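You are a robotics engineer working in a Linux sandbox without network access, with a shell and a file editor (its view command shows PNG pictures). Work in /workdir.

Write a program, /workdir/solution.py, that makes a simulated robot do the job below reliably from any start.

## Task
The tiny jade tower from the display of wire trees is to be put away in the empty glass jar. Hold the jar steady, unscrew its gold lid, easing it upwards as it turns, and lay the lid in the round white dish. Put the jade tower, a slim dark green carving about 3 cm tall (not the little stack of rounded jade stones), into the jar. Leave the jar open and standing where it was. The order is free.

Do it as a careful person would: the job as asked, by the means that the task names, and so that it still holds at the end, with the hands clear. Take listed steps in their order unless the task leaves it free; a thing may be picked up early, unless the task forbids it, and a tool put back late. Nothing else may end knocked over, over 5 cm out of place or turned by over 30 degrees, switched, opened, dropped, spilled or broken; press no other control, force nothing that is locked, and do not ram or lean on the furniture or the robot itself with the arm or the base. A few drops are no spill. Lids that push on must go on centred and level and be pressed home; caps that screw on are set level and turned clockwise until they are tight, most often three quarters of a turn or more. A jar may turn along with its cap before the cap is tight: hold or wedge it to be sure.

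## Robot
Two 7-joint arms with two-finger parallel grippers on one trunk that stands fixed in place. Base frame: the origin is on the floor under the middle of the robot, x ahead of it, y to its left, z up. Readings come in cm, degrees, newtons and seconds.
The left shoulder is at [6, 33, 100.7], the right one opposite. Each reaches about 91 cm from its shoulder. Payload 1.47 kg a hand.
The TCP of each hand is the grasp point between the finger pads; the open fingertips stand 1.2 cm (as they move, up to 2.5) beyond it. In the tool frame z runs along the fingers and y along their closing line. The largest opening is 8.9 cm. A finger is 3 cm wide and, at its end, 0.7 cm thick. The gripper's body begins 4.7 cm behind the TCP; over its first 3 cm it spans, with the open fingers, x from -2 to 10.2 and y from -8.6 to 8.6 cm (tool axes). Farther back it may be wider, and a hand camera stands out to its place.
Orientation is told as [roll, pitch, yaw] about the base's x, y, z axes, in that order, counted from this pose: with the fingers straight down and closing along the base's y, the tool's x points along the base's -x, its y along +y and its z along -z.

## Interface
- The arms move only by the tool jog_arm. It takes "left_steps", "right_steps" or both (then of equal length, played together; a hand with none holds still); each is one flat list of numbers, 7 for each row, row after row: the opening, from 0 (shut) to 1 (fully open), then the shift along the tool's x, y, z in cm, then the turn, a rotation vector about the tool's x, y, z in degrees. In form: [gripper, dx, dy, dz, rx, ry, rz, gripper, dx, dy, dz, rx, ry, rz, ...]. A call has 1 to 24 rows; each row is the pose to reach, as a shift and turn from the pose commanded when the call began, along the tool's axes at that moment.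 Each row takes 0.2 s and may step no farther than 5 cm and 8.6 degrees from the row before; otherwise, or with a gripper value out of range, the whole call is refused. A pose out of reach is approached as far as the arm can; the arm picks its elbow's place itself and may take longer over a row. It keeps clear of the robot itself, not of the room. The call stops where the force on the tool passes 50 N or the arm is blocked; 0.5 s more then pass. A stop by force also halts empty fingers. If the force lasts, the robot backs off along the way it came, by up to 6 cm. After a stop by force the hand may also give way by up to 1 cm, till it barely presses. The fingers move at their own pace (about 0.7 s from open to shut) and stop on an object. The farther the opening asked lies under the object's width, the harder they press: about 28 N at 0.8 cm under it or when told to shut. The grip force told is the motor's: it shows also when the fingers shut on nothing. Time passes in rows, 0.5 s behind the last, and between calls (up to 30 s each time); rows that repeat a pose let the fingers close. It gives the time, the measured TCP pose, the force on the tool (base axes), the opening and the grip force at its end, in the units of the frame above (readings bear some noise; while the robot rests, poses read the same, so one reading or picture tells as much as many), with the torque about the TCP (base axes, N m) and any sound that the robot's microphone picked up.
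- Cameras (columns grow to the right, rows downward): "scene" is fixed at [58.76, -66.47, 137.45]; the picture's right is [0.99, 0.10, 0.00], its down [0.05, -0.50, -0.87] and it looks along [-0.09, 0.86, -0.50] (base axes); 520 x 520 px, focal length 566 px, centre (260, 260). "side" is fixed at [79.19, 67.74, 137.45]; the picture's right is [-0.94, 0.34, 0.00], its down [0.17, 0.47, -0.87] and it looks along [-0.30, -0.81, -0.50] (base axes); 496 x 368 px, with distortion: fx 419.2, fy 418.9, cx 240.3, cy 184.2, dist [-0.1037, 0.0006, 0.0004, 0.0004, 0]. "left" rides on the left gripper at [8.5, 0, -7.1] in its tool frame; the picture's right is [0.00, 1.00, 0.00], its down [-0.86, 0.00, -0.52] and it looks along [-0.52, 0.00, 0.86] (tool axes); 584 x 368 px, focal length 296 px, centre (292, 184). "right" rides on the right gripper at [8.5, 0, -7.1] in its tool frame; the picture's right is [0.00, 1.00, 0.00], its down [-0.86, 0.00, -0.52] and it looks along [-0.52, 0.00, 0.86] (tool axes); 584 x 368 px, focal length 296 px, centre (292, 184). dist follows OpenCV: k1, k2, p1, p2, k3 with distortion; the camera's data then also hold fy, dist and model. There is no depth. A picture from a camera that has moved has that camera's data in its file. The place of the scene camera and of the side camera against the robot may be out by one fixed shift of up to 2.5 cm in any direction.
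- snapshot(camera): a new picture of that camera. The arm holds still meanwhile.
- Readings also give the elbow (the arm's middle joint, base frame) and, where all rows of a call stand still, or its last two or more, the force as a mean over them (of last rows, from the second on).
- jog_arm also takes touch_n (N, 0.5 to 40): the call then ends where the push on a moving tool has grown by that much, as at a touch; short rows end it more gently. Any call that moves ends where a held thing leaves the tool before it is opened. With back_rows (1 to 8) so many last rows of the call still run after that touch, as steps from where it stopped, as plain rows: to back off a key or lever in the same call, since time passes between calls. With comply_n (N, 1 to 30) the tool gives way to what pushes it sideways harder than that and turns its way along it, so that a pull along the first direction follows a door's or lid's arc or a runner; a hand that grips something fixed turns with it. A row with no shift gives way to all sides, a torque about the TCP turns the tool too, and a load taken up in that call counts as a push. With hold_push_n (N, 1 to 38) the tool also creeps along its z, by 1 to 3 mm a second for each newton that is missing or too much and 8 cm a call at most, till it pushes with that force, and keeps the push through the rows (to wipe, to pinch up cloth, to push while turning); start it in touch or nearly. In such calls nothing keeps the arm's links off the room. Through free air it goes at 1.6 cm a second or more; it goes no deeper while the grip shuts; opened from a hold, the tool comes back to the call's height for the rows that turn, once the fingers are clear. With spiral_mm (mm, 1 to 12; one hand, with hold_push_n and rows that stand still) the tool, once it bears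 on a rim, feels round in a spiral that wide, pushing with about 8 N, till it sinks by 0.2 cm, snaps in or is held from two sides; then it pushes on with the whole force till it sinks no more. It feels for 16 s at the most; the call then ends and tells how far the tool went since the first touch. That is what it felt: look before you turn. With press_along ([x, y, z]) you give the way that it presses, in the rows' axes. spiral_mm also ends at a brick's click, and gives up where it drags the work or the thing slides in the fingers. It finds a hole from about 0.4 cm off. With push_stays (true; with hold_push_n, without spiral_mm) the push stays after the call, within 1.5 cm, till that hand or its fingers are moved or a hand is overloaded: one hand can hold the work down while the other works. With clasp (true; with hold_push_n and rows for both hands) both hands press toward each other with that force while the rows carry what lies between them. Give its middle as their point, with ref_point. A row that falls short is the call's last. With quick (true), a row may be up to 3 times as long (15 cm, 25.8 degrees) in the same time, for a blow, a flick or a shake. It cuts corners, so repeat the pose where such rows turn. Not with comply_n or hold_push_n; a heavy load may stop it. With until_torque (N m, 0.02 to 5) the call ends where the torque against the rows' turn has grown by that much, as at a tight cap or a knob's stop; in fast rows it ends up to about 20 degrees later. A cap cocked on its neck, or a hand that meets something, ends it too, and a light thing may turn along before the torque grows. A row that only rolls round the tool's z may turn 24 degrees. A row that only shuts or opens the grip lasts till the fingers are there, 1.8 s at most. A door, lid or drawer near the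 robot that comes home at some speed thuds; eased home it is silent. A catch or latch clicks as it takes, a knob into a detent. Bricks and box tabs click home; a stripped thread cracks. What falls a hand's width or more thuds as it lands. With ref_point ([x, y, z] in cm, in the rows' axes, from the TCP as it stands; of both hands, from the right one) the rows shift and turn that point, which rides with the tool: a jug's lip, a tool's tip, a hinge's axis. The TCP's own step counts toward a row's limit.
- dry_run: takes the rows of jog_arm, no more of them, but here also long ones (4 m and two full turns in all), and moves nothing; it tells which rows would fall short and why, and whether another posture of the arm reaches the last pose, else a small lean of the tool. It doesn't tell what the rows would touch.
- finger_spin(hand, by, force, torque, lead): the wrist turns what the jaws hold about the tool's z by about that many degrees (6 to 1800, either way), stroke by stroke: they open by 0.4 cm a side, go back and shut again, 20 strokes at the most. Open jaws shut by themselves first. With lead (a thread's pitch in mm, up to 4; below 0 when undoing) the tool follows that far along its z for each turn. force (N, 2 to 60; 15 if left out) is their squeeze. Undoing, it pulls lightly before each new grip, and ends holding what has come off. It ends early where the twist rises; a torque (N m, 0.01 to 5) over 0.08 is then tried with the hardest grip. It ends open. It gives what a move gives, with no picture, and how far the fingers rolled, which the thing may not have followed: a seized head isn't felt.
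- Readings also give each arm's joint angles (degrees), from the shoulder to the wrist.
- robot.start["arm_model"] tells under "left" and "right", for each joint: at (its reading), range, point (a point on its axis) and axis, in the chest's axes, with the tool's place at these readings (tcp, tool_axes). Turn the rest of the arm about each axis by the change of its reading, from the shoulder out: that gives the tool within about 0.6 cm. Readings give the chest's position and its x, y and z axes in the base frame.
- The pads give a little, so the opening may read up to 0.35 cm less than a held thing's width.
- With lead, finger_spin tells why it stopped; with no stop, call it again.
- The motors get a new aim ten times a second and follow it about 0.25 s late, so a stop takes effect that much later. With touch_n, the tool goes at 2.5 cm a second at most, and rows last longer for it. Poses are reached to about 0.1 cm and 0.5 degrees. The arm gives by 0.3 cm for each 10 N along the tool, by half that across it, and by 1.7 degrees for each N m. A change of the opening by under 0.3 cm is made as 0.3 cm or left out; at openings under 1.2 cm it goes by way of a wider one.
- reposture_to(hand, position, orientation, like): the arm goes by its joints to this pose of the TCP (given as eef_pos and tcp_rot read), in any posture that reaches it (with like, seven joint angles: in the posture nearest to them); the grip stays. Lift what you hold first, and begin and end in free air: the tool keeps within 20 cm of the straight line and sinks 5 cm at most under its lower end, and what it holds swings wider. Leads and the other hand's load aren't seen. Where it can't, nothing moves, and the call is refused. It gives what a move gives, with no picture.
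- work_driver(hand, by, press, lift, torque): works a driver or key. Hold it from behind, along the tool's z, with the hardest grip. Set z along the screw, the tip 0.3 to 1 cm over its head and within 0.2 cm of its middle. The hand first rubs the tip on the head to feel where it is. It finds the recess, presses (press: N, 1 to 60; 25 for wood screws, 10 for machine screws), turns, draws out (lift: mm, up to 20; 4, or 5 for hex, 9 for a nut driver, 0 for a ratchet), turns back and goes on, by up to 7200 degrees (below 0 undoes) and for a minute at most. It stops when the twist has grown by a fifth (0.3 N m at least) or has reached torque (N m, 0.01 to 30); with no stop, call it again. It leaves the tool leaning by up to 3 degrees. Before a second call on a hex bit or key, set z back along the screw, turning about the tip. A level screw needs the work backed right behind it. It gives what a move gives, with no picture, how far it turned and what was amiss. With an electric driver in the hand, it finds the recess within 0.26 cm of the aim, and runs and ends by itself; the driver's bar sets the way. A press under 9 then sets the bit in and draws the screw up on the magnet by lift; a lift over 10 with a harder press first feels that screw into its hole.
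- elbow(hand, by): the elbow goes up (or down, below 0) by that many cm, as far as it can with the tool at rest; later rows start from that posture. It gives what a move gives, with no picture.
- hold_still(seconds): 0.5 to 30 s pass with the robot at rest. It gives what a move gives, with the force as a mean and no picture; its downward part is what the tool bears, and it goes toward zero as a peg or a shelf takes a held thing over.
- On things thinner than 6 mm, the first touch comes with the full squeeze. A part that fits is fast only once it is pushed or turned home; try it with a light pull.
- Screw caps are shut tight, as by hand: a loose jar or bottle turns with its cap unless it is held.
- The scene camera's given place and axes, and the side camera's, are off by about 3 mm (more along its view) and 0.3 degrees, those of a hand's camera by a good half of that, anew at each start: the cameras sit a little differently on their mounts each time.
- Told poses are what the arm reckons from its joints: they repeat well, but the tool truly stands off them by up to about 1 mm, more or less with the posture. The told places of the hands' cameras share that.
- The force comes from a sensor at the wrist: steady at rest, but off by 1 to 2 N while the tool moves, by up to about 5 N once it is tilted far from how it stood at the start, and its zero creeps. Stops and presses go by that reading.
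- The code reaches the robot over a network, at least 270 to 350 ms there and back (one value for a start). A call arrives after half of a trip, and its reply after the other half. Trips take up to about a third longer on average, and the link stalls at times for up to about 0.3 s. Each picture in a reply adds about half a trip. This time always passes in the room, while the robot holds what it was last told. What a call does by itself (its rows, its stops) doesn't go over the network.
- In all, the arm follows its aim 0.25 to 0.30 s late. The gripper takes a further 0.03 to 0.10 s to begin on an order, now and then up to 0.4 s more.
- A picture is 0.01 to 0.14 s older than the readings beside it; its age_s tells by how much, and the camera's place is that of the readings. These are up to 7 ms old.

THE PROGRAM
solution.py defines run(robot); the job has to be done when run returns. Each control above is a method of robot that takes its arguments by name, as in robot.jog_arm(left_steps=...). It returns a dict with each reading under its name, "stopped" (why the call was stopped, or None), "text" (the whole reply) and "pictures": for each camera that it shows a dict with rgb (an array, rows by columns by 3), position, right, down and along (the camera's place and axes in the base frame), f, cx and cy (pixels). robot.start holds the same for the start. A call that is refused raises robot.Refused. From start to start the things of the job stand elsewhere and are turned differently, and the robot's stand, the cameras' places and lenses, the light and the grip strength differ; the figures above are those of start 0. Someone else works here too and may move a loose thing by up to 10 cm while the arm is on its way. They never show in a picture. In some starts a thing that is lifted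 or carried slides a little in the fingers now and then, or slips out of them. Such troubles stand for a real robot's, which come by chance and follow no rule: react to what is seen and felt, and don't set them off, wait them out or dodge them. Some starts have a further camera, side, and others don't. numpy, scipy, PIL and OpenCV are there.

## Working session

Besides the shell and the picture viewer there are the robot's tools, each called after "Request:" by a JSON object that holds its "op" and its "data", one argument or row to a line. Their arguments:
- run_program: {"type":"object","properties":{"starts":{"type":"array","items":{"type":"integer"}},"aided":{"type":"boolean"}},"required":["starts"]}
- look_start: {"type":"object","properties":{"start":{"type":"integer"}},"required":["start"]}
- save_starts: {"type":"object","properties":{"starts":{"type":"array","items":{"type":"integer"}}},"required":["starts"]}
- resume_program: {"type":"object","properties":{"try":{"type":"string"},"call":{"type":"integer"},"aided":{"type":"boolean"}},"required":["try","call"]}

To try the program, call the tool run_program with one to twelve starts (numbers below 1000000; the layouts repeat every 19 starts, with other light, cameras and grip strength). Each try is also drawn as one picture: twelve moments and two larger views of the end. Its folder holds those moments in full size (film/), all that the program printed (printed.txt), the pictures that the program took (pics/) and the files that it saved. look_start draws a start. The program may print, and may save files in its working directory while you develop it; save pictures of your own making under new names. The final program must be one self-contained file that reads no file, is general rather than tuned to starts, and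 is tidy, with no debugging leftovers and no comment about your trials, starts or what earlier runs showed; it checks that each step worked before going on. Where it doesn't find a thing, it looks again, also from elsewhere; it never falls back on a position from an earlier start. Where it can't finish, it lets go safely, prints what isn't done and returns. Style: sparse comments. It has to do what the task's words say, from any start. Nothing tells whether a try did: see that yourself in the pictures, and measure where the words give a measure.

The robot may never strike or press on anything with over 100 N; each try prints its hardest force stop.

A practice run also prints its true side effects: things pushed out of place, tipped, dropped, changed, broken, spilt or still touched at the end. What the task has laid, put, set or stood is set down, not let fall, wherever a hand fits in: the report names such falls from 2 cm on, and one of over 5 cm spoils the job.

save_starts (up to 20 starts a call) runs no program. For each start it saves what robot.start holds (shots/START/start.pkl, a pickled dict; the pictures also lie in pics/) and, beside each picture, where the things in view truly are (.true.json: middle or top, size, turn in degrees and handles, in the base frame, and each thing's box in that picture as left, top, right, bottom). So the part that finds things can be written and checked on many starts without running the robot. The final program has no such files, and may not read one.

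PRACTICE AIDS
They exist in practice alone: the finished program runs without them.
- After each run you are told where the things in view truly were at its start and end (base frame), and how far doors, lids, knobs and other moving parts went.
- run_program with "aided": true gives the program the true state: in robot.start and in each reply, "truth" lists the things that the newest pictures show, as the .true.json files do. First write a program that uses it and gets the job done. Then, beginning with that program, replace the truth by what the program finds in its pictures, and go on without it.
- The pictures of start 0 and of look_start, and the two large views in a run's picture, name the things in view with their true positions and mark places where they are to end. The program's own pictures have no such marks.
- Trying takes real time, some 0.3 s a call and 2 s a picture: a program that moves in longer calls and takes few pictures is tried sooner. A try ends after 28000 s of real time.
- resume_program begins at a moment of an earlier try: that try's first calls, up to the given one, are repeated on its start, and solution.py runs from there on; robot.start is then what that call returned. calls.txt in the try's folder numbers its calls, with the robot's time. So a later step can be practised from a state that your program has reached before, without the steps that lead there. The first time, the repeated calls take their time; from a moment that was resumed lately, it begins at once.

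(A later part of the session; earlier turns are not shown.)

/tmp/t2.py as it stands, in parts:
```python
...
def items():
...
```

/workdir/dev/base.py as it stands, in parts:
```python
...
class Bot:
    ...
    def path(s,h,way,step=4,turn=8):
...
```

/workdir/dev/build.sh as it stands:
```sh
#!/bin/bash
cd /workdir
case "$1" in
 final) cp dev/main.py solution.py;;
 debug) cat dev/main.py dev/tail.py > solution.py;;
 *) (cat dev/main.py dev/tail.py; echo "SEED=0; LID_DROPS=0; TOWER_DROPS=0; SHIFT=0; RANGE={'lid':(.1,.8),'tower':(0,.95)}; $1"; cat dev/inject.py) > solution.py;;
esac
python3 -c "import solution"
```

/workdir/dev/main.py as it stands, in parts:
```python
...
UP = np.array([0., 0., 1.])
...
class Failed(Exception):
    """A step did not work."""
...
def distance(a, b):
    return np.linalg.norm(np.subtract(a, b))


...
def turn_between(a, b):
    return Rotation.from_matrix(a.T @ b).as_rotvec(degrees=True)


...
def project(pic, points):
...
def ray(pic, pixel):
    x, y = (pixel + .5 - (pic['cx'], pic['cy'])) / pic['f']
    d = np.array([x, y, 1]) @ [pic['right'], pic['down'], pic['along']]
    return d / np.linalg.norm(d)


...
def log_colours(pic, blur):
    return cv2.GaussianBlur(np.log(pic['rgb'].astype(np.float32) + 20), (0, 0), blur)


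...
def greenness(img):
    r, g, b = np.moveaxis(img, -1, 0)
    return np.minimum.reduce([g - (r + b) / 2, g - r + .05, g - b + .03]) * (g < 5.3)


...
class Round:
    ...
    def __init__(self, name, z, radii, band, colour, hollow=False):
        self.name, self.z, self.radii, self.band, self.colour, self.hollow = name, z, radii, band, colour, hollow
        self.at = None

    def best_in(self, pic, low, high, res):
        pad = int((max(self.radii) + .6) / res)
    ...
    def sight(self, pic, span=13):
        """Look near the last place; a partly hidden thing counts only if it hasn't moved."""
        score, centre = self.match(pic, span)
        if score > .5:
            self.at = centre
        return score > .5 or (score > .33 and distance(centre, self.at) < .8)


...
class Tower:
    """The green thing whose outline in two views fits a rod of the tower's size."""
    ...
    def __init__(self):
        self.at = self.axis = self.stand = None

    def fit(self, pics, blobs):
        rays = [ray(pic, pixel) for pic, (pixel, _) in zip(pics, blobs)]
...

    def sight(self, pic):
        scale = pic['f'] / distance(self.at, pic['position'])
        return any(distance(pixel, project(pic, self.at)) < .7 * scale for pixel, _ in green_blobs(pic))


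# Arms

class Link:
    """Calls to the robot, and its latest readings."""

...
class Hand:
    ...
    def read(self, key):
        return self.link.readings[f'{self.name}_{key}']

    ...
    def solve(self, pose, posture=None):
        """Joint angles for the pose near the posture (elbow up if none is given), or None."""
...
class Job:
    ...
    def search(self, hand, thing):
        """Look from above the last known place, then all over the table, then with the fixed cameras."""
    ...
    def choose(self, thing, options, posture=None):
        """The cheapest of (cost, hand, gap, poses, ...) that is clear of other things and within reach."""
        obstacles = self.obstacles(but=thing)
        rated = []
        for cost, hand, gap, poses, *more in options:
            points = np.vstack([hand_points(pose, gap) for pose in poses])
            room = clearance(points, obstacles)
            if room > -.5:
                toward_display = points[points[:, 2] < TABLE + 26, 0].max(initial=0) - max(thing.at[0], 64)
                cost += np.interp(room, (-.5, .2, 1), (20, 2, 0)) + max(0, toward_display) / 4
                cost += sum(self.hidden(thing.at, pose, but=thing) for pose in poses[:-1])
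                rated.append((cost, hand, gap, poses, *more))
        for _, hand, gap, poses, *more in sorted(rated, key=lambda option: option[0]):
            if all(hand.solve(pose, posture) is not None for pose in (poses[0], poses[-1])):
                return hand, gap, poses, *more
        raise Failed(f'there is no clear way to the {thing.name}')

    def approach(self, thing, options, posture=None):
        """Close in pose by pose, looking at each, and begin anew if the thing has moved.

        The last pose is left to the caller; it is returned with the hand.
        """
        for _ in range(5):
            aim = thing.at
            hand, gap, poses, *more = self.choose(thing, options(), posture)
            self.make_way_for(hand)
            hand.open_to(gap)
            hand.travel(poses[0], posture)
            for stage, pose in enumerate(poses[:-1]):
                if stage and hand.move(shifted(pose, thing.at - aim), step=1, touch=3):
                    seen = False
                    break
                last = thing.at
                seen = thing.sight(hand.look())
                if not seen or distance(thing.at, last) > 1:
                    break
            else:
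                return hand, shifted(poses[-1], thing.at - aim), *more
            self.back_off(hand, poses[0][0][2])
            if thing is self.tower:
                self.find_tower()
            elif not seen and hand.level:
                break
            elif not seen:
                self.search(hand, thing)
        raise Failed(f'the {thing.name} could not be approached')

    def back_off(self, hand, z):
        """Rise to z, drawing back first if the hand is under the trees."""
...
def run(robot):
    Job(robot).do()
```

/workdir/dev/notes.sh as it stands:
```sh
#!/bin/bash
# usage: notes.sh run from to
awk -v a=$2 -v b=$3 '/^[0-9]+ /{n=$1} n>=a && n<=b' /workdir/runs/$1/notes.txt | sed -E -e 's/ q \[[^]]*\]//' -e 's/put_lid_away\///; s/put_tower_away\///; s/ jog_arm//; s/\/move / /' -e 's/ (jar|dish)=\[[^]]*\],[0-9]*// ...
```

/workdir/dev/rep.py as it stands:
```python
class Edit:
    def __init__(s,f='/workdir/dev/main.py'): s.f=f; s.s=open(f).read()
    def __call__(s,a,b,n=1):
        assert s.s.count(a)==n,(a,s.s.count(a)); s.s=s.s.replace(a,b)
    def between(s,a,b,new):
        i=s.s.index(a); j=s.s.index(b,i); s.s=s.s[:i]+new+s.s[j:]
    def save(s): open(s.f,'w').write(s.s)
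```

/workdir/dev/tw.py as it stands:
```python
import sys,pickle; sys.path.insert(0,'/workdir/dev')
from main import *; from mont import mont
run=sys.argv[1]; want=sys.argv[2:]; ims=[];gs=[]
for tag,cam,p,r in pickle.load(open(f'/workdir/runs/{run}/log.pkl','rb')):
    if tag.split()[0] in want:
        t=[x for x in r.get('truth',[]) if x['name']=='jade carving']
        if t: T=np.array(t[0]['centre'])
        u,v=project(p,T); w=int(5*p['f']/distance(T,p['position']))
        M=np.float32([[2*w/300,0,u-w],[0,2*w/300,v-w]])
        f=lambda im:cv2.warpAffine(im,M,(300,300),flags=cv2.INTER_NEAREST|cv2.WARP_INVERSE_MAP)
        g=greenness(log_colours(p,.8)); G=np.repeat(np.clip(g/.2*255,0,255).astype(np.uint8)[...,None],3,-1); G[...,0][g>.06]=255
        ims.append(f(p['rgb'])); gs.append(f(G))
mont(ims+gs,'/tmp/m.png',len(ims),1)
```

```bash
cd /workdir; dev/notes.sh 015_start52 66 68 200; python3 dev/tw.py 015_start52 65 67 69;  cat > /tmp/e.py <<'E'
import sys; sys.path.insert(0,'/workdir/dev')
from rep import Edit
rep=Edit()
rep.between("    def sight(self, pic):\n        scale","# Arms",'''    def sight(self, pic):
        """Whether it is still there; against the light only a trace of green shows along it."""
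        across = np.cross(self.axis, ray(pic, project(pic, self.at)))
        lines = self.at + np.outer((-.35, 0, .35), across)[:, None] + np.outer(np.linspace(-1.2, 1.2, 13), self.axis)
        u, v = np.moveaxis(np.float32(project(pic, lines)), -1, 0)
        return np.median(cv2.remap(greenness(log_colours(pic, .8)), u, v, cv2.INTER_LINEAR), axis=1).max() > .012


''')
rep("        self.at = None\n\n    def best_in","        self.at, self.shunned = None, []\n\n    def best_in")
rep("        self.at = self.axis = self.stand = None\n","        self.at = self.axis = self.stand = None\n        self.shunned = []\n")
rep('''                rated.append((cost,''','''                cost += 4 * sum(np.linalg.norm(turn_between(poses[-1][1], way)) < 10 for way in thing.shunned)
                rated.append((cost,''')
rep('''                self.search(hand, thing)
        raise Failed(f'the {thing.name} could not''','''                self.search(hand, thing)
            if distance(thing.at, aim) < 1:
                thing.shunned.append(poses[-1][1])
        raise Failed(f'the {thing.name} could not''')
rep('''and begin anew if the thing has moved.

        The last pose is left to the caller; it is returned with the hand.''','''and return the hand and the last pose, not yet reached.

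        If the thing has moved, begin anew; if it was only badly seen or hemmed in, come another way.''')
rep.save()
E
python3 /tmp/e.py
```

```text
66 t=130.8 pick_tower/approach/approach/travel r [68.53, -0.46, 91.46] [0.1, -32.9, 0.1] gap 3.04 F [-0.7, 0.1, 0.0] 
67 t=130.8 snapshot pick_tower/approach/approach right  tower=[77.0, -0.8, 85.4],0 lid=[46.4, 53.7, 79.4],0
      sight: True
68 t=134.5 pick_tower/approach/approach r [71.99, -0.57, 87.99] [-0.2, -33.3, 0.2] gap 3.04 F [-0.5, 0.0, -0.2] 
```

View /tmp/m.png

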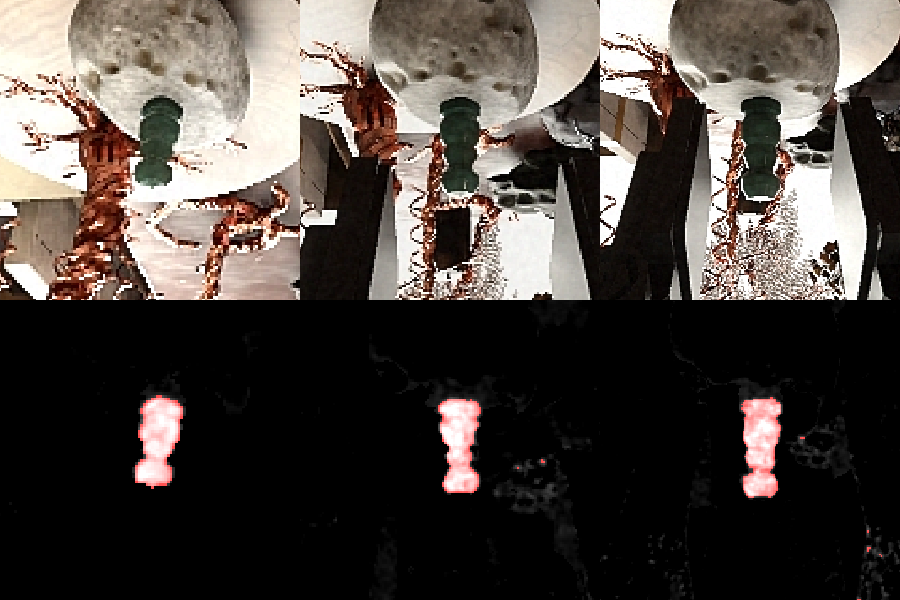

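```bash
cd /workdir; python3 - <<'E'
import glob,json,collections
C=collections.Counter(); noside=set()
for d in glob.glob('runs/01*_start*'):
    cams=set()
    for f in glob.glob(d+'/pics/000_*.json'):
        j=json.load(open(f)); c=f.split('_')[-1][:-5]; cams.add(c); C[c,'dist' in j,j.get('model')]+=1
    if 'side' not in cams: noside.add(int(d.split('start')[-1]))
print(C,sorted(noside))
E
grep -n "" dev/main.py | awk 'length>125' ; sed -n '/^class Job/,/^    # The lid/p' dev/main.py
```

```text
Counter({('left', False, None): 52, ('scene', False, None): 52, ('side', True, 'radial'): 52, ('right', False, None): 52}) []
909:        print(f'Not done: {"; ".join(missing)}.' if missing else 'Done: the lid is in the dish and the tower in the jar.')
class Job:
    def __init__(self, robot):
        self.link = Link(robot)
        self.left = Hand(self.link, 'left', (np.array([48., 56., TABLE + 28]), lean(265, 0)))
        self.right = Hand(self.link, 'right', (np.array([46., -20., TABLE + 28]), lean(-5, 15)))
        self.ready = np.array([48., -2., TABLE + 25]), lean(61, 80, 180)
        self.fixed_cameras = [name for name in robot.start['pictures'] if name not in ('left', 'right')]
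        disc = (LID_WIDTH / 2,), (0, 2.3), is_gold
        self.shut_jar = Round('jar', LID_TOP, *disc)
        self.open_jar = Round('open jar', TABLE + 8, (2.3, 2.65), (2.38, 2.58), is_gold, hollow=True)
        self.loose_lid = Round('lid', TABLE + LID_HEIGHT, *disc)
        self.dish = Round('dish', DISH_RIM, (DISH_RADIUS,), (4.3, 5.3), is_white)
        self.tower = Tower()
        self.jar = self.shut_jar
        self.hold = None
        self.lid_done = self.tower_done = False

    # Looking and planning

    def search(self, hand, thing):
        """Look from above the last known place, then all over the table, then with the fixed cameras."""
        places = [(x, y, TABLE) for y in (22, -4, 48) for x in (50, 61)]
        if thing.at is not None:
            places = [thing.at, *sorted(places, key=lambda place: distance(place, thing.at))]
        self.make_way_for(hand)
        hand.open_to(FULL_GAP)
        for turn, place in product((-25, -80, 70), places):
            heading = hand.bearing(place) + turn
            poses = ((at_height(place - back * flat(heading), TABLE + up), lean(heading, 0))
                     for back, up in ((4, 28), (4, 21), (9, 21)))
            pose = next((pose for pose in poses if pose[0][0] < 65 and hand.solve(pose) is not None), None)
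            if pose and not self.attempt(lambda: hand.travel(pose)) and thing.find([hand.look()]):
                return
        if not thing.find([self.link.picture(name) for name in self.fixed_cameras]):
            raise Failed(f'the {thing.name} was not found')

    def vessels(self, but=None):
        things = (self.jar, JAR_RIM, JAR_RADIUS), (self.dish, DISH_RIM, DISH_RADIUS)
        return [(at_height(thing.at, top), radius, 10) for thing, top, radius in things
                if thing is not but and thing.at is not None]

    def obstacles(self, but=None):
        display = [] if self.tower.stand is None else [(self.tower.stand + offset, *size) for offset, *size in DISPLAY]
        return self.vessels(but) + display

    def hidden(self, point, pose, but=None):
        """By how much the jar or the dish cuts into the hand camera's view of the point."""
        line = np.linspace(point, pose[0] + pose[1] @ CAMERA, 20)
        return max(0, 2 - clearance(line, self.vessels(but)))

    def choose(self, thing, options, posture=None):
        """The cheapest of (cost, hand, gap, poses, ...) that is clear of other things and within reach."""
        obstacles = self.obstacles(but=thing)
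        rated = []
        for cost, hand, gap, poses, *more in options:
            points = np.vstack([hand_points(pose, gap) for pose in poses])
            room = clearance(points, obstacles)
            if room > -.5:
                toward_display = points[points[:, 2] < TABLE + 26, 0].max(initial=0) - max(thing.at[0], 64)
                cost += np.interp(room, (-.5, .2, 1), (20, 2, 0)) + max(0, toward_display) / 4
                cost += sum(self.hidden(thing.at, pose, but=thing) for pose in poses[:-1])
                cost += 4 * sum(np.linalg.norm(turn_between(poses[-1][1], way)) < 10 for way in thing.shunned)
                rated.append((cost, hand, gap, poses, *more))
        for _, hand, gap, poses, *more in sorted(rated, key=lambda option: option[0]):
            if all(hand.solve(pose, posture) is not None for pose in (poses[0], poses[-1])):
                return hand, gap, poses, *more
        raise Failed(f'there is no clear way to the {thing.name}')

    def approach(self, thing, options, posture=None):
        """Close in pose by pose, looking at each, and return the hand and the last pose, not yet reached.

        If the thing has moved, begin anew; if it was only badly seen or hemmed in, come another way.
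        """
        for _ in range(5):
            aim = thing.at
            hand, gap, poses, *more = self.choose(thing, options(), posture)
            self.make_way_for(hand)
            hand.open_to(gap)
            hand.travel(poses[0], posture)
            for stage, pose in enumerate(poses[:-1]):
                if stage and hand.move(shifted(pose, thing.at - aim), step=1, touch=3):
                    seen = False
                    break
                last = thing.at
                seen = thing.sight(hand.look())
                if not seen or distance(thing.at, last) > 1:
                    break
            else:
                return hand, shifted(poses[-1], thing.at - aim), *more
            self.back_off(hand, poses[0][0][2])
            if thing is self.tower:
                self.find_tower()
            elif not seen and hand.level:
                break
            elif not seen:
                self.search(hand, thing)
            if distance(thing.at, aim) < 1:
                thing.shunned.append(poses[-1][1])
        raise Failed(f'the {thing.name} could not be approached')

    def back_off(self, hand, z):
        """Rise to z, drawing back first if the hand is under the trees."""
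        position, rotation = hand.pose
        if self.tower.stand is not None and distance(position, self.tower.stand + 4 * UP) < 6:
            hand.move((position + (-3, 0, .6), rotation), (position + (-7, 0, 5), rotation), step=1)
        hand.rise(z)

    def park(self, hand):
        if distance(hand.pose[0], hand.rest[0]) < 2:
            return
        if hand.level:
            hand.move(self.ready)
            hand.swing(hand.rest)
        else:
            hand.open_to(FULL_GAP)
            hand.travel(hand.rest)

    def make_way_for(self, hand):
        if not self.hold:
            self.park(self.left if hand is self.right else self.right)

    def overlook(self, thing, hands):
        """A picture from nearly straight above the thing."""
        def options():
            for hand, turn, tilt in product(hands, range(0, 360, 20), (0, -15)):
                heading = hand.heading + turn
                rotation = lean(heading, tilt)
                camera = at_height(thing.at - 3 * flat(heading), TABLE + 25)
                cost = abs(wrap(turn)) / 60 + abs(tilt) / 30 + 3 * hands.index(hand)
                yield cost, hand, FULL_GAP, [(camera - rotation @ CAMERA, rotation)] * 2
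        return self.approach(thing, options)[0].view

    # The lid
```

```bash
cd /workdir; cat > /tmp/e.py <<'E'
import sys; sys.path.insert(0,'/workdir/dev')
from rep import Edit
rep=Edit()
rep('''    x, y = (pixel + .5 - (pic['cx'], pic['cy'])) / pic['f']
''','''    lens = np.array([[pic['f'], 0, pic['cx']], [0, pic.get('fy', pic['f']), pic['cy']], [0, 0, 1]], float)
    x, y = cv2.undistortPoints(np.float64([[pixel + .5]]), lens, np.float64(pic.get('dist', [0] * 5)))[0, 0]
''')
rep('''        goal, joints = self.solve(pose, posture), np.array(self.read('joint angles'))
        if goal is None:
            raise Failed(f'the {self.name} arm cannot reach its aim')
''','''        goal, joints = self.joints_for(pose, posture), np.array(self.read('joint angles'))
''')
rep('''        joints = self.solve(pose, posture)
        angles''','''        joints = self.joints_for(pose, posture)
        angles''')
rep('''    def jog(self, rows''','''    def joints_for(self, pose, posture):
        joints = self.solve(pose, posture)
        if joints is None:
            raise Failed(f'the {self.name} arm cannot reach its aim')
        return joints

    def jog(self, rows''')
rep.between("        checks = (self.jar is self.open_jar","def run(robot)",'''        results = {'the jar is not open': self.jar is self.open_jar,
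                   'the lid is not in the dish': self.lid_done,
                   'the tower is not in the jar': self.tower_done}
        missing = '; '.join(text for text, done in results.items() if not done)
        print(f'Not done: {missing}.' if missing else 'Done: the lid is in the dish and the tower in the jar.')


''')
rep.save()
E
python3 /tmp/e.py; awk 'length>120{print FILENAME": "FNR}' dev/main.py; python3 - <<'E'
import sys,pickle; sys.path.insert(0,'/workdir/dev')
from main import *
s=pickle.load(open('/workdir/shots/0/start.pkl','rb'))
for c,p in s['pictures'].items():
    T=np.array([50,10,80.]); d=T-p['position']; print(c,np.abs(ray(p,project(p,T))-d/np.linalg.norm(d)).max())
E
dev/build.sh debug
```

```text
scene 2.78890591646902e-05
right 3.508303210286723e-05
left 7.636473711764014e-05
side 4.043041536877512e-05
```

Request:
{"op": "run_program", "data": {
  "starts": [100,112,113,114,115,116,117,118,119,120,121,122],
  "aided": true
}}

```text
start 100: the program ran to its end; ended at 146 s after 78 calls; force stops 0; side effects: none; picture: runs/018_start100/film.png
truly, at the start (base frame, cm): empty bead jar middle [40.4, 27.3, 82.6], turned -1.0 degrees; bead dish middle [48.1, 46.9, 80.6], turned 163.0 degrees; jade carving middle [77.0, -0.8, 85.4], turned -90.0 degrees; lid of the empty bead jar middle [40.4, 27.3, 86.9], turned -1.0 degrees
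truly, at the end (base frame, cm): empty bead jar middle [40.2, 27.1, 82.6], turned 1.0 degrees; bead dish middle [47.9, 46.7, 80.6], turned 163.0 degrees; jade carving middle [39.3, 28.1, 79.9], turned -85.0 degrees; lid of the empty bead jar middle [47.8, 46.6, 79.4], turned -81.0 degrees; trailing bead plant middle [75.3, 60.3, 83.7], turned -90.0 degrees; flat copper tree middle [75.8, 48.9, 82.1], turned -90.0 degrees; little copper tree middle [76.1, 39.6, 82.0], turned -90.0 degrees; lacy copper tree middle [80.1, 71.1, 84.6], turned -90.0 degrees; white pitted pebble middle [76.8, -0.9, 82.2], turned -90.0 degrees; mixed chip tree middle [86.0, 58.3, 84.3], turned -90.0 degrees; small bead plant middle [74.2, 31.4, 81.5], turned -90.0 degrees; coiled wire willow middle [79.7, -2.9, 90.3], turned -90.0 degrees
Done: the lid is in the dish and the tower in the jar.

start 112: the program ran to its end; ended at 147 s after 77 calls; force stops 0; side effects: none; picture: runs/018_start112/film.png
truly, at the start (base frame, cm): empty bead jar middle [43.5, 8.3, 82.6], turned 18.0 degrees; bead dish middle [53.1, 51.8, 80.6], turned -140.0 degrees; jade carving middle [77.0, -0.8, 85.4], turned -90.0 degrees; lid of the empty bead jar middle [43.5, 8.3, 86.9], turned 18.0 degrees
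truly, at the end (base frame, cm): empty bead jar middle [43.2, 8.1, 82.6], turned 24.0 degrees; bead dish middle [53.0, 51.8, 80.6], turned -140.0 degrees; jade carving middle [42.0, 7.2, 79.0], turned 27.0 degrees; lid of the empty bead jar middle [53.0, 51.8, 79.4], turned -62.0 degrees; trailing bead plant middle [75.3, 60.3, 83.7], turned -90.0 degrees; flat copper tree middle [75.8, 48.9, 82.1], turned -90.0 degrees; little copper tree middle [76.1, 39.6, 82.0], turned -90.0 degrees; lacy copper tree middle [80.1, 71.1, 84.6], turned -90.0 degrees; mixed chip tree middle [86.0, 58.3, 84.3], turned -90.0 degrees; white pitted pebble middle [76.8, -0.9, 82.2], turned -90.0 degrees; small bead plant middle [74.2, 31.4, 81.5], turned -90.0 degrees; coiled wire willow middle [79.7, -2.9, 90.3], turned -90.0 degrees
Done: the lid is in the dish and the tower in the jar.

start 113: the program ran to its end; ended at 148 s after 78 calls; force stops 0; side effects: none; picture: runs/018_start113/film.png
truly, at the start (base frame, cm): empty bead jar middle [47.6, -13.1, 82.6], turned -150.0 degrees; bead dish middle [45.4, 27.8, 80.6], turned 141.0 degrees; jade carving middle [77.0, -10.8, 85.4], turned -90.0 degrees; lid of the empty bead jar middle [47.6, -13.1, 86.9], turned -150.0 degrees; garnet chip tree middle [76.2, 10.9, 82.1], turned -90.0 degrees
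truly, at the end (base frame, cm): empty bead jar middle [47.7, -13.2, 82.6], turned -148.0 degrees; bead dish middle [45.3, 27.8, 80.6], turned 141.0 degrees; jade carving middle [46.7, -12.1, 80.0], turned -94.0 degrees; trailing bead plant middle [75.3, 50.3, 83.7], turned -90.0 degrees; lid of the empty bead jar middle [45.4, 27.8, 79.4], turned 132.0 degrees; white pitted pebble middle [76.8, -10.9, 82.2], turned -90.0 degrees; lacy copper tree middle [80.1, 61.1, 84.6], turned -90.0 degrees; flat copper tree middle [75.8, 38.9, 82.1], turned -90.0 degrees; coiled wire willow middle [79.7, -12.9, 90.3], turned -90.0 degrees; bead lavender pot middle [75.7, -2.7, 83.3], turned -90.0 degrees; mixed chip tree middle [86.0, 48.3, 84.3], turned -90.0 degrees
Done: the lid is in the dish and the tower in the jar.

start 114: the program ran to its end; ended at 146 s after 79 calls; force stops 0; side effects: none; picture: runs/018_start114/film.png
truly, at the start (base frame, cm): empty bead jar middle [61.3, -8.2, 82.6], turned 67.0 degrees; bead dish middle [61.8, 18.7, 80.6], turned -165.0 degrees; jade carving middle [77.0, -5.8, 85.4], turned -90.0 degrees; lid of the empty bead jar middle [61.3, -8.2, 86.9], turned 67.0 degrees
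truly, at the end (base frame, cm): empty bead jar middle [61.2, -8.3, 82.6], turned 66.0 degrees; bead dish middle [61.6, 18.7, 80.6], turned -165.0 degrees; jade carving middle [61.2, -9.7, 79.9], turned -127.0 degrees; white pitted pebble middle [76.8, -5.9, 82.2], turned -90.0 degrees; coiled wire willow middle [79.7, -7.9, 90.3], turned -90.0 degrees; bead lavender pot middle [75.7, 2.3, 83.3], turned -90.0 degrees
Done: the lid is in the dish and the tower in the jar.

start 115: the program ran to its end; ended at 155 s after 80 calls; force stops 0; side effects: none; picture: runs/018_start115/film.png
truly, at the start (base frame, cm): empty bead jar middle [46.9, 26.9, 82.6], turned -99.0 degrees; bead dish middle [56.5, 45.0, 80.6], turned -114.0 degrees; jade carving middle [77.0, -5.8, 85.4], turned -90.0 degrees; lid of the empty bead jar middle [46.9, 26.9, 86.9], turned -99.0 degrees
truly, at the end (base frame, cm): empty bead jar middle [46.8, 27.0, 82.6], turned -99.0 degrees; bead dish middle [56.4, 44.9, 80.6], turned -114.0 degrees; jade carving middle [46.7, 28.4, 80.0], turned -69.0 degrees; lid of the empty bead jar middle [56.4, 44.9, 79.4], turned 178.0 degrees; trailing bead plant middle [75.3, 55.3, 83.7], turned -90.0 degrees; flat copper tree middle [75.8, 43.9, 82.1], turned -90.0 degrees; white pitted pebble middle [76.8, -5.9, 82.2], turned -90.0 degrees; lacy copper tree middle [80.1, 66.1, 84.6], turned -90.0 degrees; coiled wire willow middle [79.7, -7.9, 90.3], turned -90.0 degrees; mixed chip tree middle [86.0, 53.3, 84.3], turned -90.0 degrees; little copper tree middle [76.1, 34.6, 82.0], turned -90.0 degrees; bead lavender pot middle [75.7, 2.3, 83.3], turned -90.0 degrees
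Done: the lid is in the dish and the tower in the jar.

start 116: the program ran to its end; ended at 155 s after 78 calls; force stops 0; side effects: none; picture: runs/018_start116/film.png
truly, at the start (base frame, cm): empty bead jar middle [52.4, 19.7, 82.6], turned 151.0 degrees; bead dish middle [56.1, 41.0, 80.6], turned -129.0 degrees; jade carving middle [77.0, -10.8, 85.4], turned -90.0 degrees; lid of the empty bead jar middle [52.4, 19.7, 86.9], turned 151.0 degrees
truly, at the end (base frame, cm): empty bead jar middle [52.2, 19.7, 82.6], turned 150.0 degrees; bead dish middle [55.8, 41.0, 80.6], turned -129.0 degrees; jade carving middle [52.9, 20.7, 79.0], turned -26.0 degrees; lid of the empty bead jar middle [55.8, 41.0, 79.4], turned 71.0 degrees; trailing bead plant middle [75.3, 50.3, 83.7], turned -90.0 degrees; white pitted pebble middle [76.8, -10.9, 82.2], turned -90.0 degrees; lacy copper tree middle [80.1, 61.1, 84.6], turned -90.0 degrees; flat copper tree middle [75.8, 38.9, 82.1], turned -90.0 degrees; coiled wire willow middle [79.7, -12.9, 90.3], turned -90.0 degrees; bead lavender pot middle [75.7, -2.7, 83.3], turned -90.0 degrees; mixed chip tree middle [86.0, 48.3, 84.3], turned -90.0 degrees
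Done: the lid is in the dish and the tower in the jar.

start 117: the program ran to its end; ended at 152 s after 78 calls; force stops 0; side effects: none; picture: runs/018_start117/film.png
truly, at the start (base frame, cm): empty bead jar middle [53.1, 0.9, 82.6], turned -83.0 degrees; bead dish middle [67.4, 24.3, 80.6], turned -95.0 degrees; jade carving middle [82.0, -5.8, 85.4], turned -90.0 degrees; lid of the empty bead jar middle [53.1, 0.9, 86.9], turned -83.0 degrees
truly, at the end (base frame, cm): empty bead jar middle [53.0, 0.9, 82.6], turned -81.0 degrees; bead dish middle [67.4, 24.2, 80.6], turned -95.0 degrees; jade carving middle [51.6, 1.4, 80.0], turned -83.0 degrees; trailing bead plant middle [80.3, 55.3, 83.7], turned -90.0 degrees; flat copper tree middle [80.8, 43.9, 82.1], turned -90.0 degrees
Done: the lid is in the dish and the tower in the jar.

start 118: the program ran to its end; ended at 163 s after 79 calls; force stops 0; side effects: none; picture: runs/018_start118/film.png
truly, at the start (base frame, cm): empty bead jar middle [56.3, 12.3, 82.6], turned 141.0 degrees; bead dish middle [45.6, 32.4, 80.6], turned 132.0 degrees; jade carving middle [77.0, -5.8, 85.4], turned -90.0 degrees; lid of the empty bead jar middle [56.3, 12.3, 86.9], turned 141.0 degrees
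truly, at the end (base frame, cm): empty bead jar middle [56.4, 12.3, 82.6], turned 141.0 degrees; bead dish middle [45.6, 32.4, 80.6], turned 132.0 degrees; jade carving middle [56.7, 12.2, 79.0], turned -37.0 degrees; lid of the empty bead jar middle [45.7, 32.4, 79.4], turned 55.0 degrees; trailing bead plant middle [75.3, 55.3, 83.7], turned -90.0 degrees; flat copper tree middle [75.8, 43.9, 82.1], turned -90.0 degrees; lacy copper tree middle [80.1, 66.1, 84.6], turned -90.0 degrees; white pitted pebble middle [76.8, -5.9, 82.2], turned -90.0 degrees; coiled wire willow middle [79.7, -7.9, 90.3], turned -90.0 degrees; mixed chip tree middle [86.0, 53.3, 84.3], turned -90.0 degrees; little copper tree middle [76.1, 34.6, 82.0], turned -90.0 degrees; bead lavender pot middle [75.7, 2.3, 83.3], turned -90.0 degrees
Done: the lid is in the dish and the tower in the jar.

start 119: the program ran to its end; ended at 147 s after 78 calls; force stops 0; side effects: none; picture: runs/018_start119/film.png
truly, at the start (base frame, cm): empty bead jar middle [40.4, 27.3, 82.6], turned -1.0 degrees; bead dish middle [48.1, 46.9, 80.6], turned 163.0 degrees; jade carving middle [77.0, -0.8, 85.4], turned -90.0 degrees; lid of the empty bead jar middle [40.4, 27.3, 86.9], turned -1.0 degrees; white pitted pebble middle [76.8, -0.9, 82.2], turned -90.0 degrees; bead lavender pot middle [75.7, 7.3, 83.3], turned -90.0 degrees
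truly, at the end (base frame, cm): empty bead jar middle [40.4, 27.2, 82.6], turned -1.0 degrees; bead dish middle [47.9, 46.8, 80.6], turned 162.0 degrees; jade carving middle [41.7, 26.9, 79.9], turned -65.0 degrees; lid of the empty bead jar middle [47.9, 46.8, 79.4], turned -82.0 degrees; trailing bead plant middle [75.3, 60.3, 83.7], turned -90.0 degrees; flat copper tree middle [75.8, 48.9, 82.1], turned -90.0 degrees; little copper tree middle [76.1, 39.6, 82.0], turned -90.0 degrees; lacy copper tree middle [80.1, 71.1, 84.6], turned -90.0 degrees; mixed chip tree middle [86.0, 58.3, 84.3], turned -90.0 degrees; white pitted pebble middle [76.8, -0.9, 82.2], turned -90.0 degrees; small bead plant middle [74.2, 31.4, 81.5], turned -90.0 degrees; coiled wire willow middle [79.7, -2.9, 90.3], turned -90.0 degrees
Done: the lid is in the dish and the tower in the jar.

start 120: the program ran to its end; ended at 169 s after 80 calls; force stops 0; side effects: none; picture: runs/018_start120/film.png
truly, at the start (base frame, cm): empty bead jar middle [65.6, 2.4, 82.6], turned -34.0 degrees; bead dish middle [48.1, 25.6, 80.6], turned 40.0 degrees; jade carving middle [77.0, -5.8, 85.4], turned -90.0 degrees; lid of the empty bead jar middle [65.6, 2.4, 86.9], turned -34.0 degrees
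truly, at the end (base frame, cm): empty bead jar middle [65.3, 2.3, 82.6], turned -37.0 degrees; bead dish middle [48.2, 25.5, 80.6], turned 40.0 degrees; jade carving middle [64.2, 2.1, 79.0], turned -98.0 degrees; trailing bead plant middle [75.3, 55.3, 83.7], turned -90.0 degrees; flat copper tree middle [75.8, 43.9, 82.1], turned -90.0 degrees; lid of the empty bead jar middle [48.3, 25.5, 79.4], turned -114.0 degrees; lacy copper tree middle [80.1, 66.1, 84.6], turned -90.0 degrees; white pitted pebble middle [76.8, -5.9, 82.2], turned -90.0 degrees; coiled wire willow middle [79.7, -7.9, 90.3], turned -90.0 degrees; mixed chip tree middle [86.0, 53.3, 84.3], turned -90.0 degrees; little copper tree middle [76.1, 34.6, 82.0], turned -90.0 degrees; bead lavender pot middle [75.7, 2.3, 83.3], turned -90.0 degrees
Done: the lid is in the dish and the tower in the jar.

start 121: the program ran to its end; ended at 148 s after 78 calls; force stops 0; side effects: none; picture: runs/018_start121/film.png
truly, at the start (base frame, cm): empty bead jar middle [41.3, 14.8, 82.6], turned 112.0 degrees; bead dish middle [55.6, 33.2, 80.6], turned -49.0 degrees; jade carving middle [77.0, -5.8, 85.4], turned -90.0 degrees; lid of the empty bead jar middle [41.3, 14.8, 86.9], turned 112.0 degrees
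truly, at the end (base frame, cm): empty bead jar middle [41.2, 14.7, 82.6], turned 113.0 degrees; bead dish middle [55.3, 33.1, 80.6], turned -49.0 degrees; jade carving middle [39.9, 15.1, 79.9], turned -64.0 degrees; lid of the empty bead jar middle [55.3, 33.0, 79.4], turned 32.0 degrees; trailing bead plant middle [75.3, 55.3, 83.7], turned -90.0 degrees; flat copper tree middle [75.8, 43.9, 82.1], turned -90.0 degrees; lacy copper tree middle [80.1, 66.1, 84.6], turned -90.0 degrees; white pitted pebble middle [76.8, -5.9, 82.2], turned -90.0 degrees; coiled wire willow middle [79.7, -7.9, 90.3], turned -90.0 degrees; mixed chip tree middle [86.0, 53.3, 84.3], turned -90.0 degrees; little copper tree middle [76.1, 34.6, 82.0], turned -90.0 degrees; bead lavender pot middle [75.7, 2.3, 83.3], turned -90.0 degrees
Done: the lid is in the dish and the tower in the jar.

start 122: the program ran to its end; ended at 150 s after 78 calls; force stops 0; side effects: none; picture: runs/018_start122/film.png
truly, at the start (base frame, cm): empty bead jar middle [55.0, 11.2, 82.6], turned 28.0 degrees; bead dish middle [62.7, 42.7, 80.6], turned -111.0 degrees; jade carving middle [82.0, -5.8, 85.4], turned -90.0 degrees; lid of the empty bead jar middle [55.0, 11.2, 86.9], turned 28.0 degrees
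truly, at the end (base frame, cm): empty bead jar middle [55.0, 11.1, 82.6], turned 26.0 degrees; bead dish middle [62.7, 42.7, 80.6], turned -111.0 degrees; jade carving middle [53.9, 11.9, 79.9], turned -118.0 degrees; lid of the empty bead jar middle [62.7, 42.6, 79.4], turned -50.0 degrees; trailing bead plant middle [80.3, 55.3, 83.7], turned -90.0 degrees; flat copper tree middle [80.8, 43.9, 82.1], turned -90.0 degrees
Done: the lid is in the dish and the tower in the jar.
```

```bash
cd /workdir; python3 - <<'E'
import sys,pickle; sys.path.insert(0,'/workdir/dev')
from main import *
t=Tower(); t.axis=UP; out=[]
for tag,cam,p,r in pickle.load(open('/workdir/runs/017_start100/log.pkl','rb')):
    if tag.endswith('pick_tower/approach') and int(tag.split()[0])>75:
        row=[]
        for d in (0,1.3,-1.3,5): t.at=np.array([53.03,15.46+d,79.47]); row.append(int(t.sight(p)))
        out.append(''.join(map(str,row)))
print(*out)
E
dev/notes.sh 018_start114 42 46 200 | grep -E "snap|match"; dev/build.sh "LID_DROPS=1; TOWER_DROPS=2; SEED=5"
```

```text
1000 1000 1000 1000 1000 1000 1000 1000 1000 1000 1000 1000 1000 1000 1000 1000 1000 1000 1000 1000 1000 1000 1000 1000 1000 1000 1000 1000 1000 1000 1000 1000 1000 1000 1000 1000 1000 1000 1000 1000 1000 1000 1000 1000 1000 1000 1000 1000 1000 1000
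46 t=93.7 snapshot lid_in_dish/overlook/approach left  tower=[77.0, -5.8, 85.4],0 lid=[61.5, 18.7, 79.4],0
      match: dish 0.68 [61.55 18.6  83.1 ]
      match: lid 0.84 [61.4 18.6 80.2]
```

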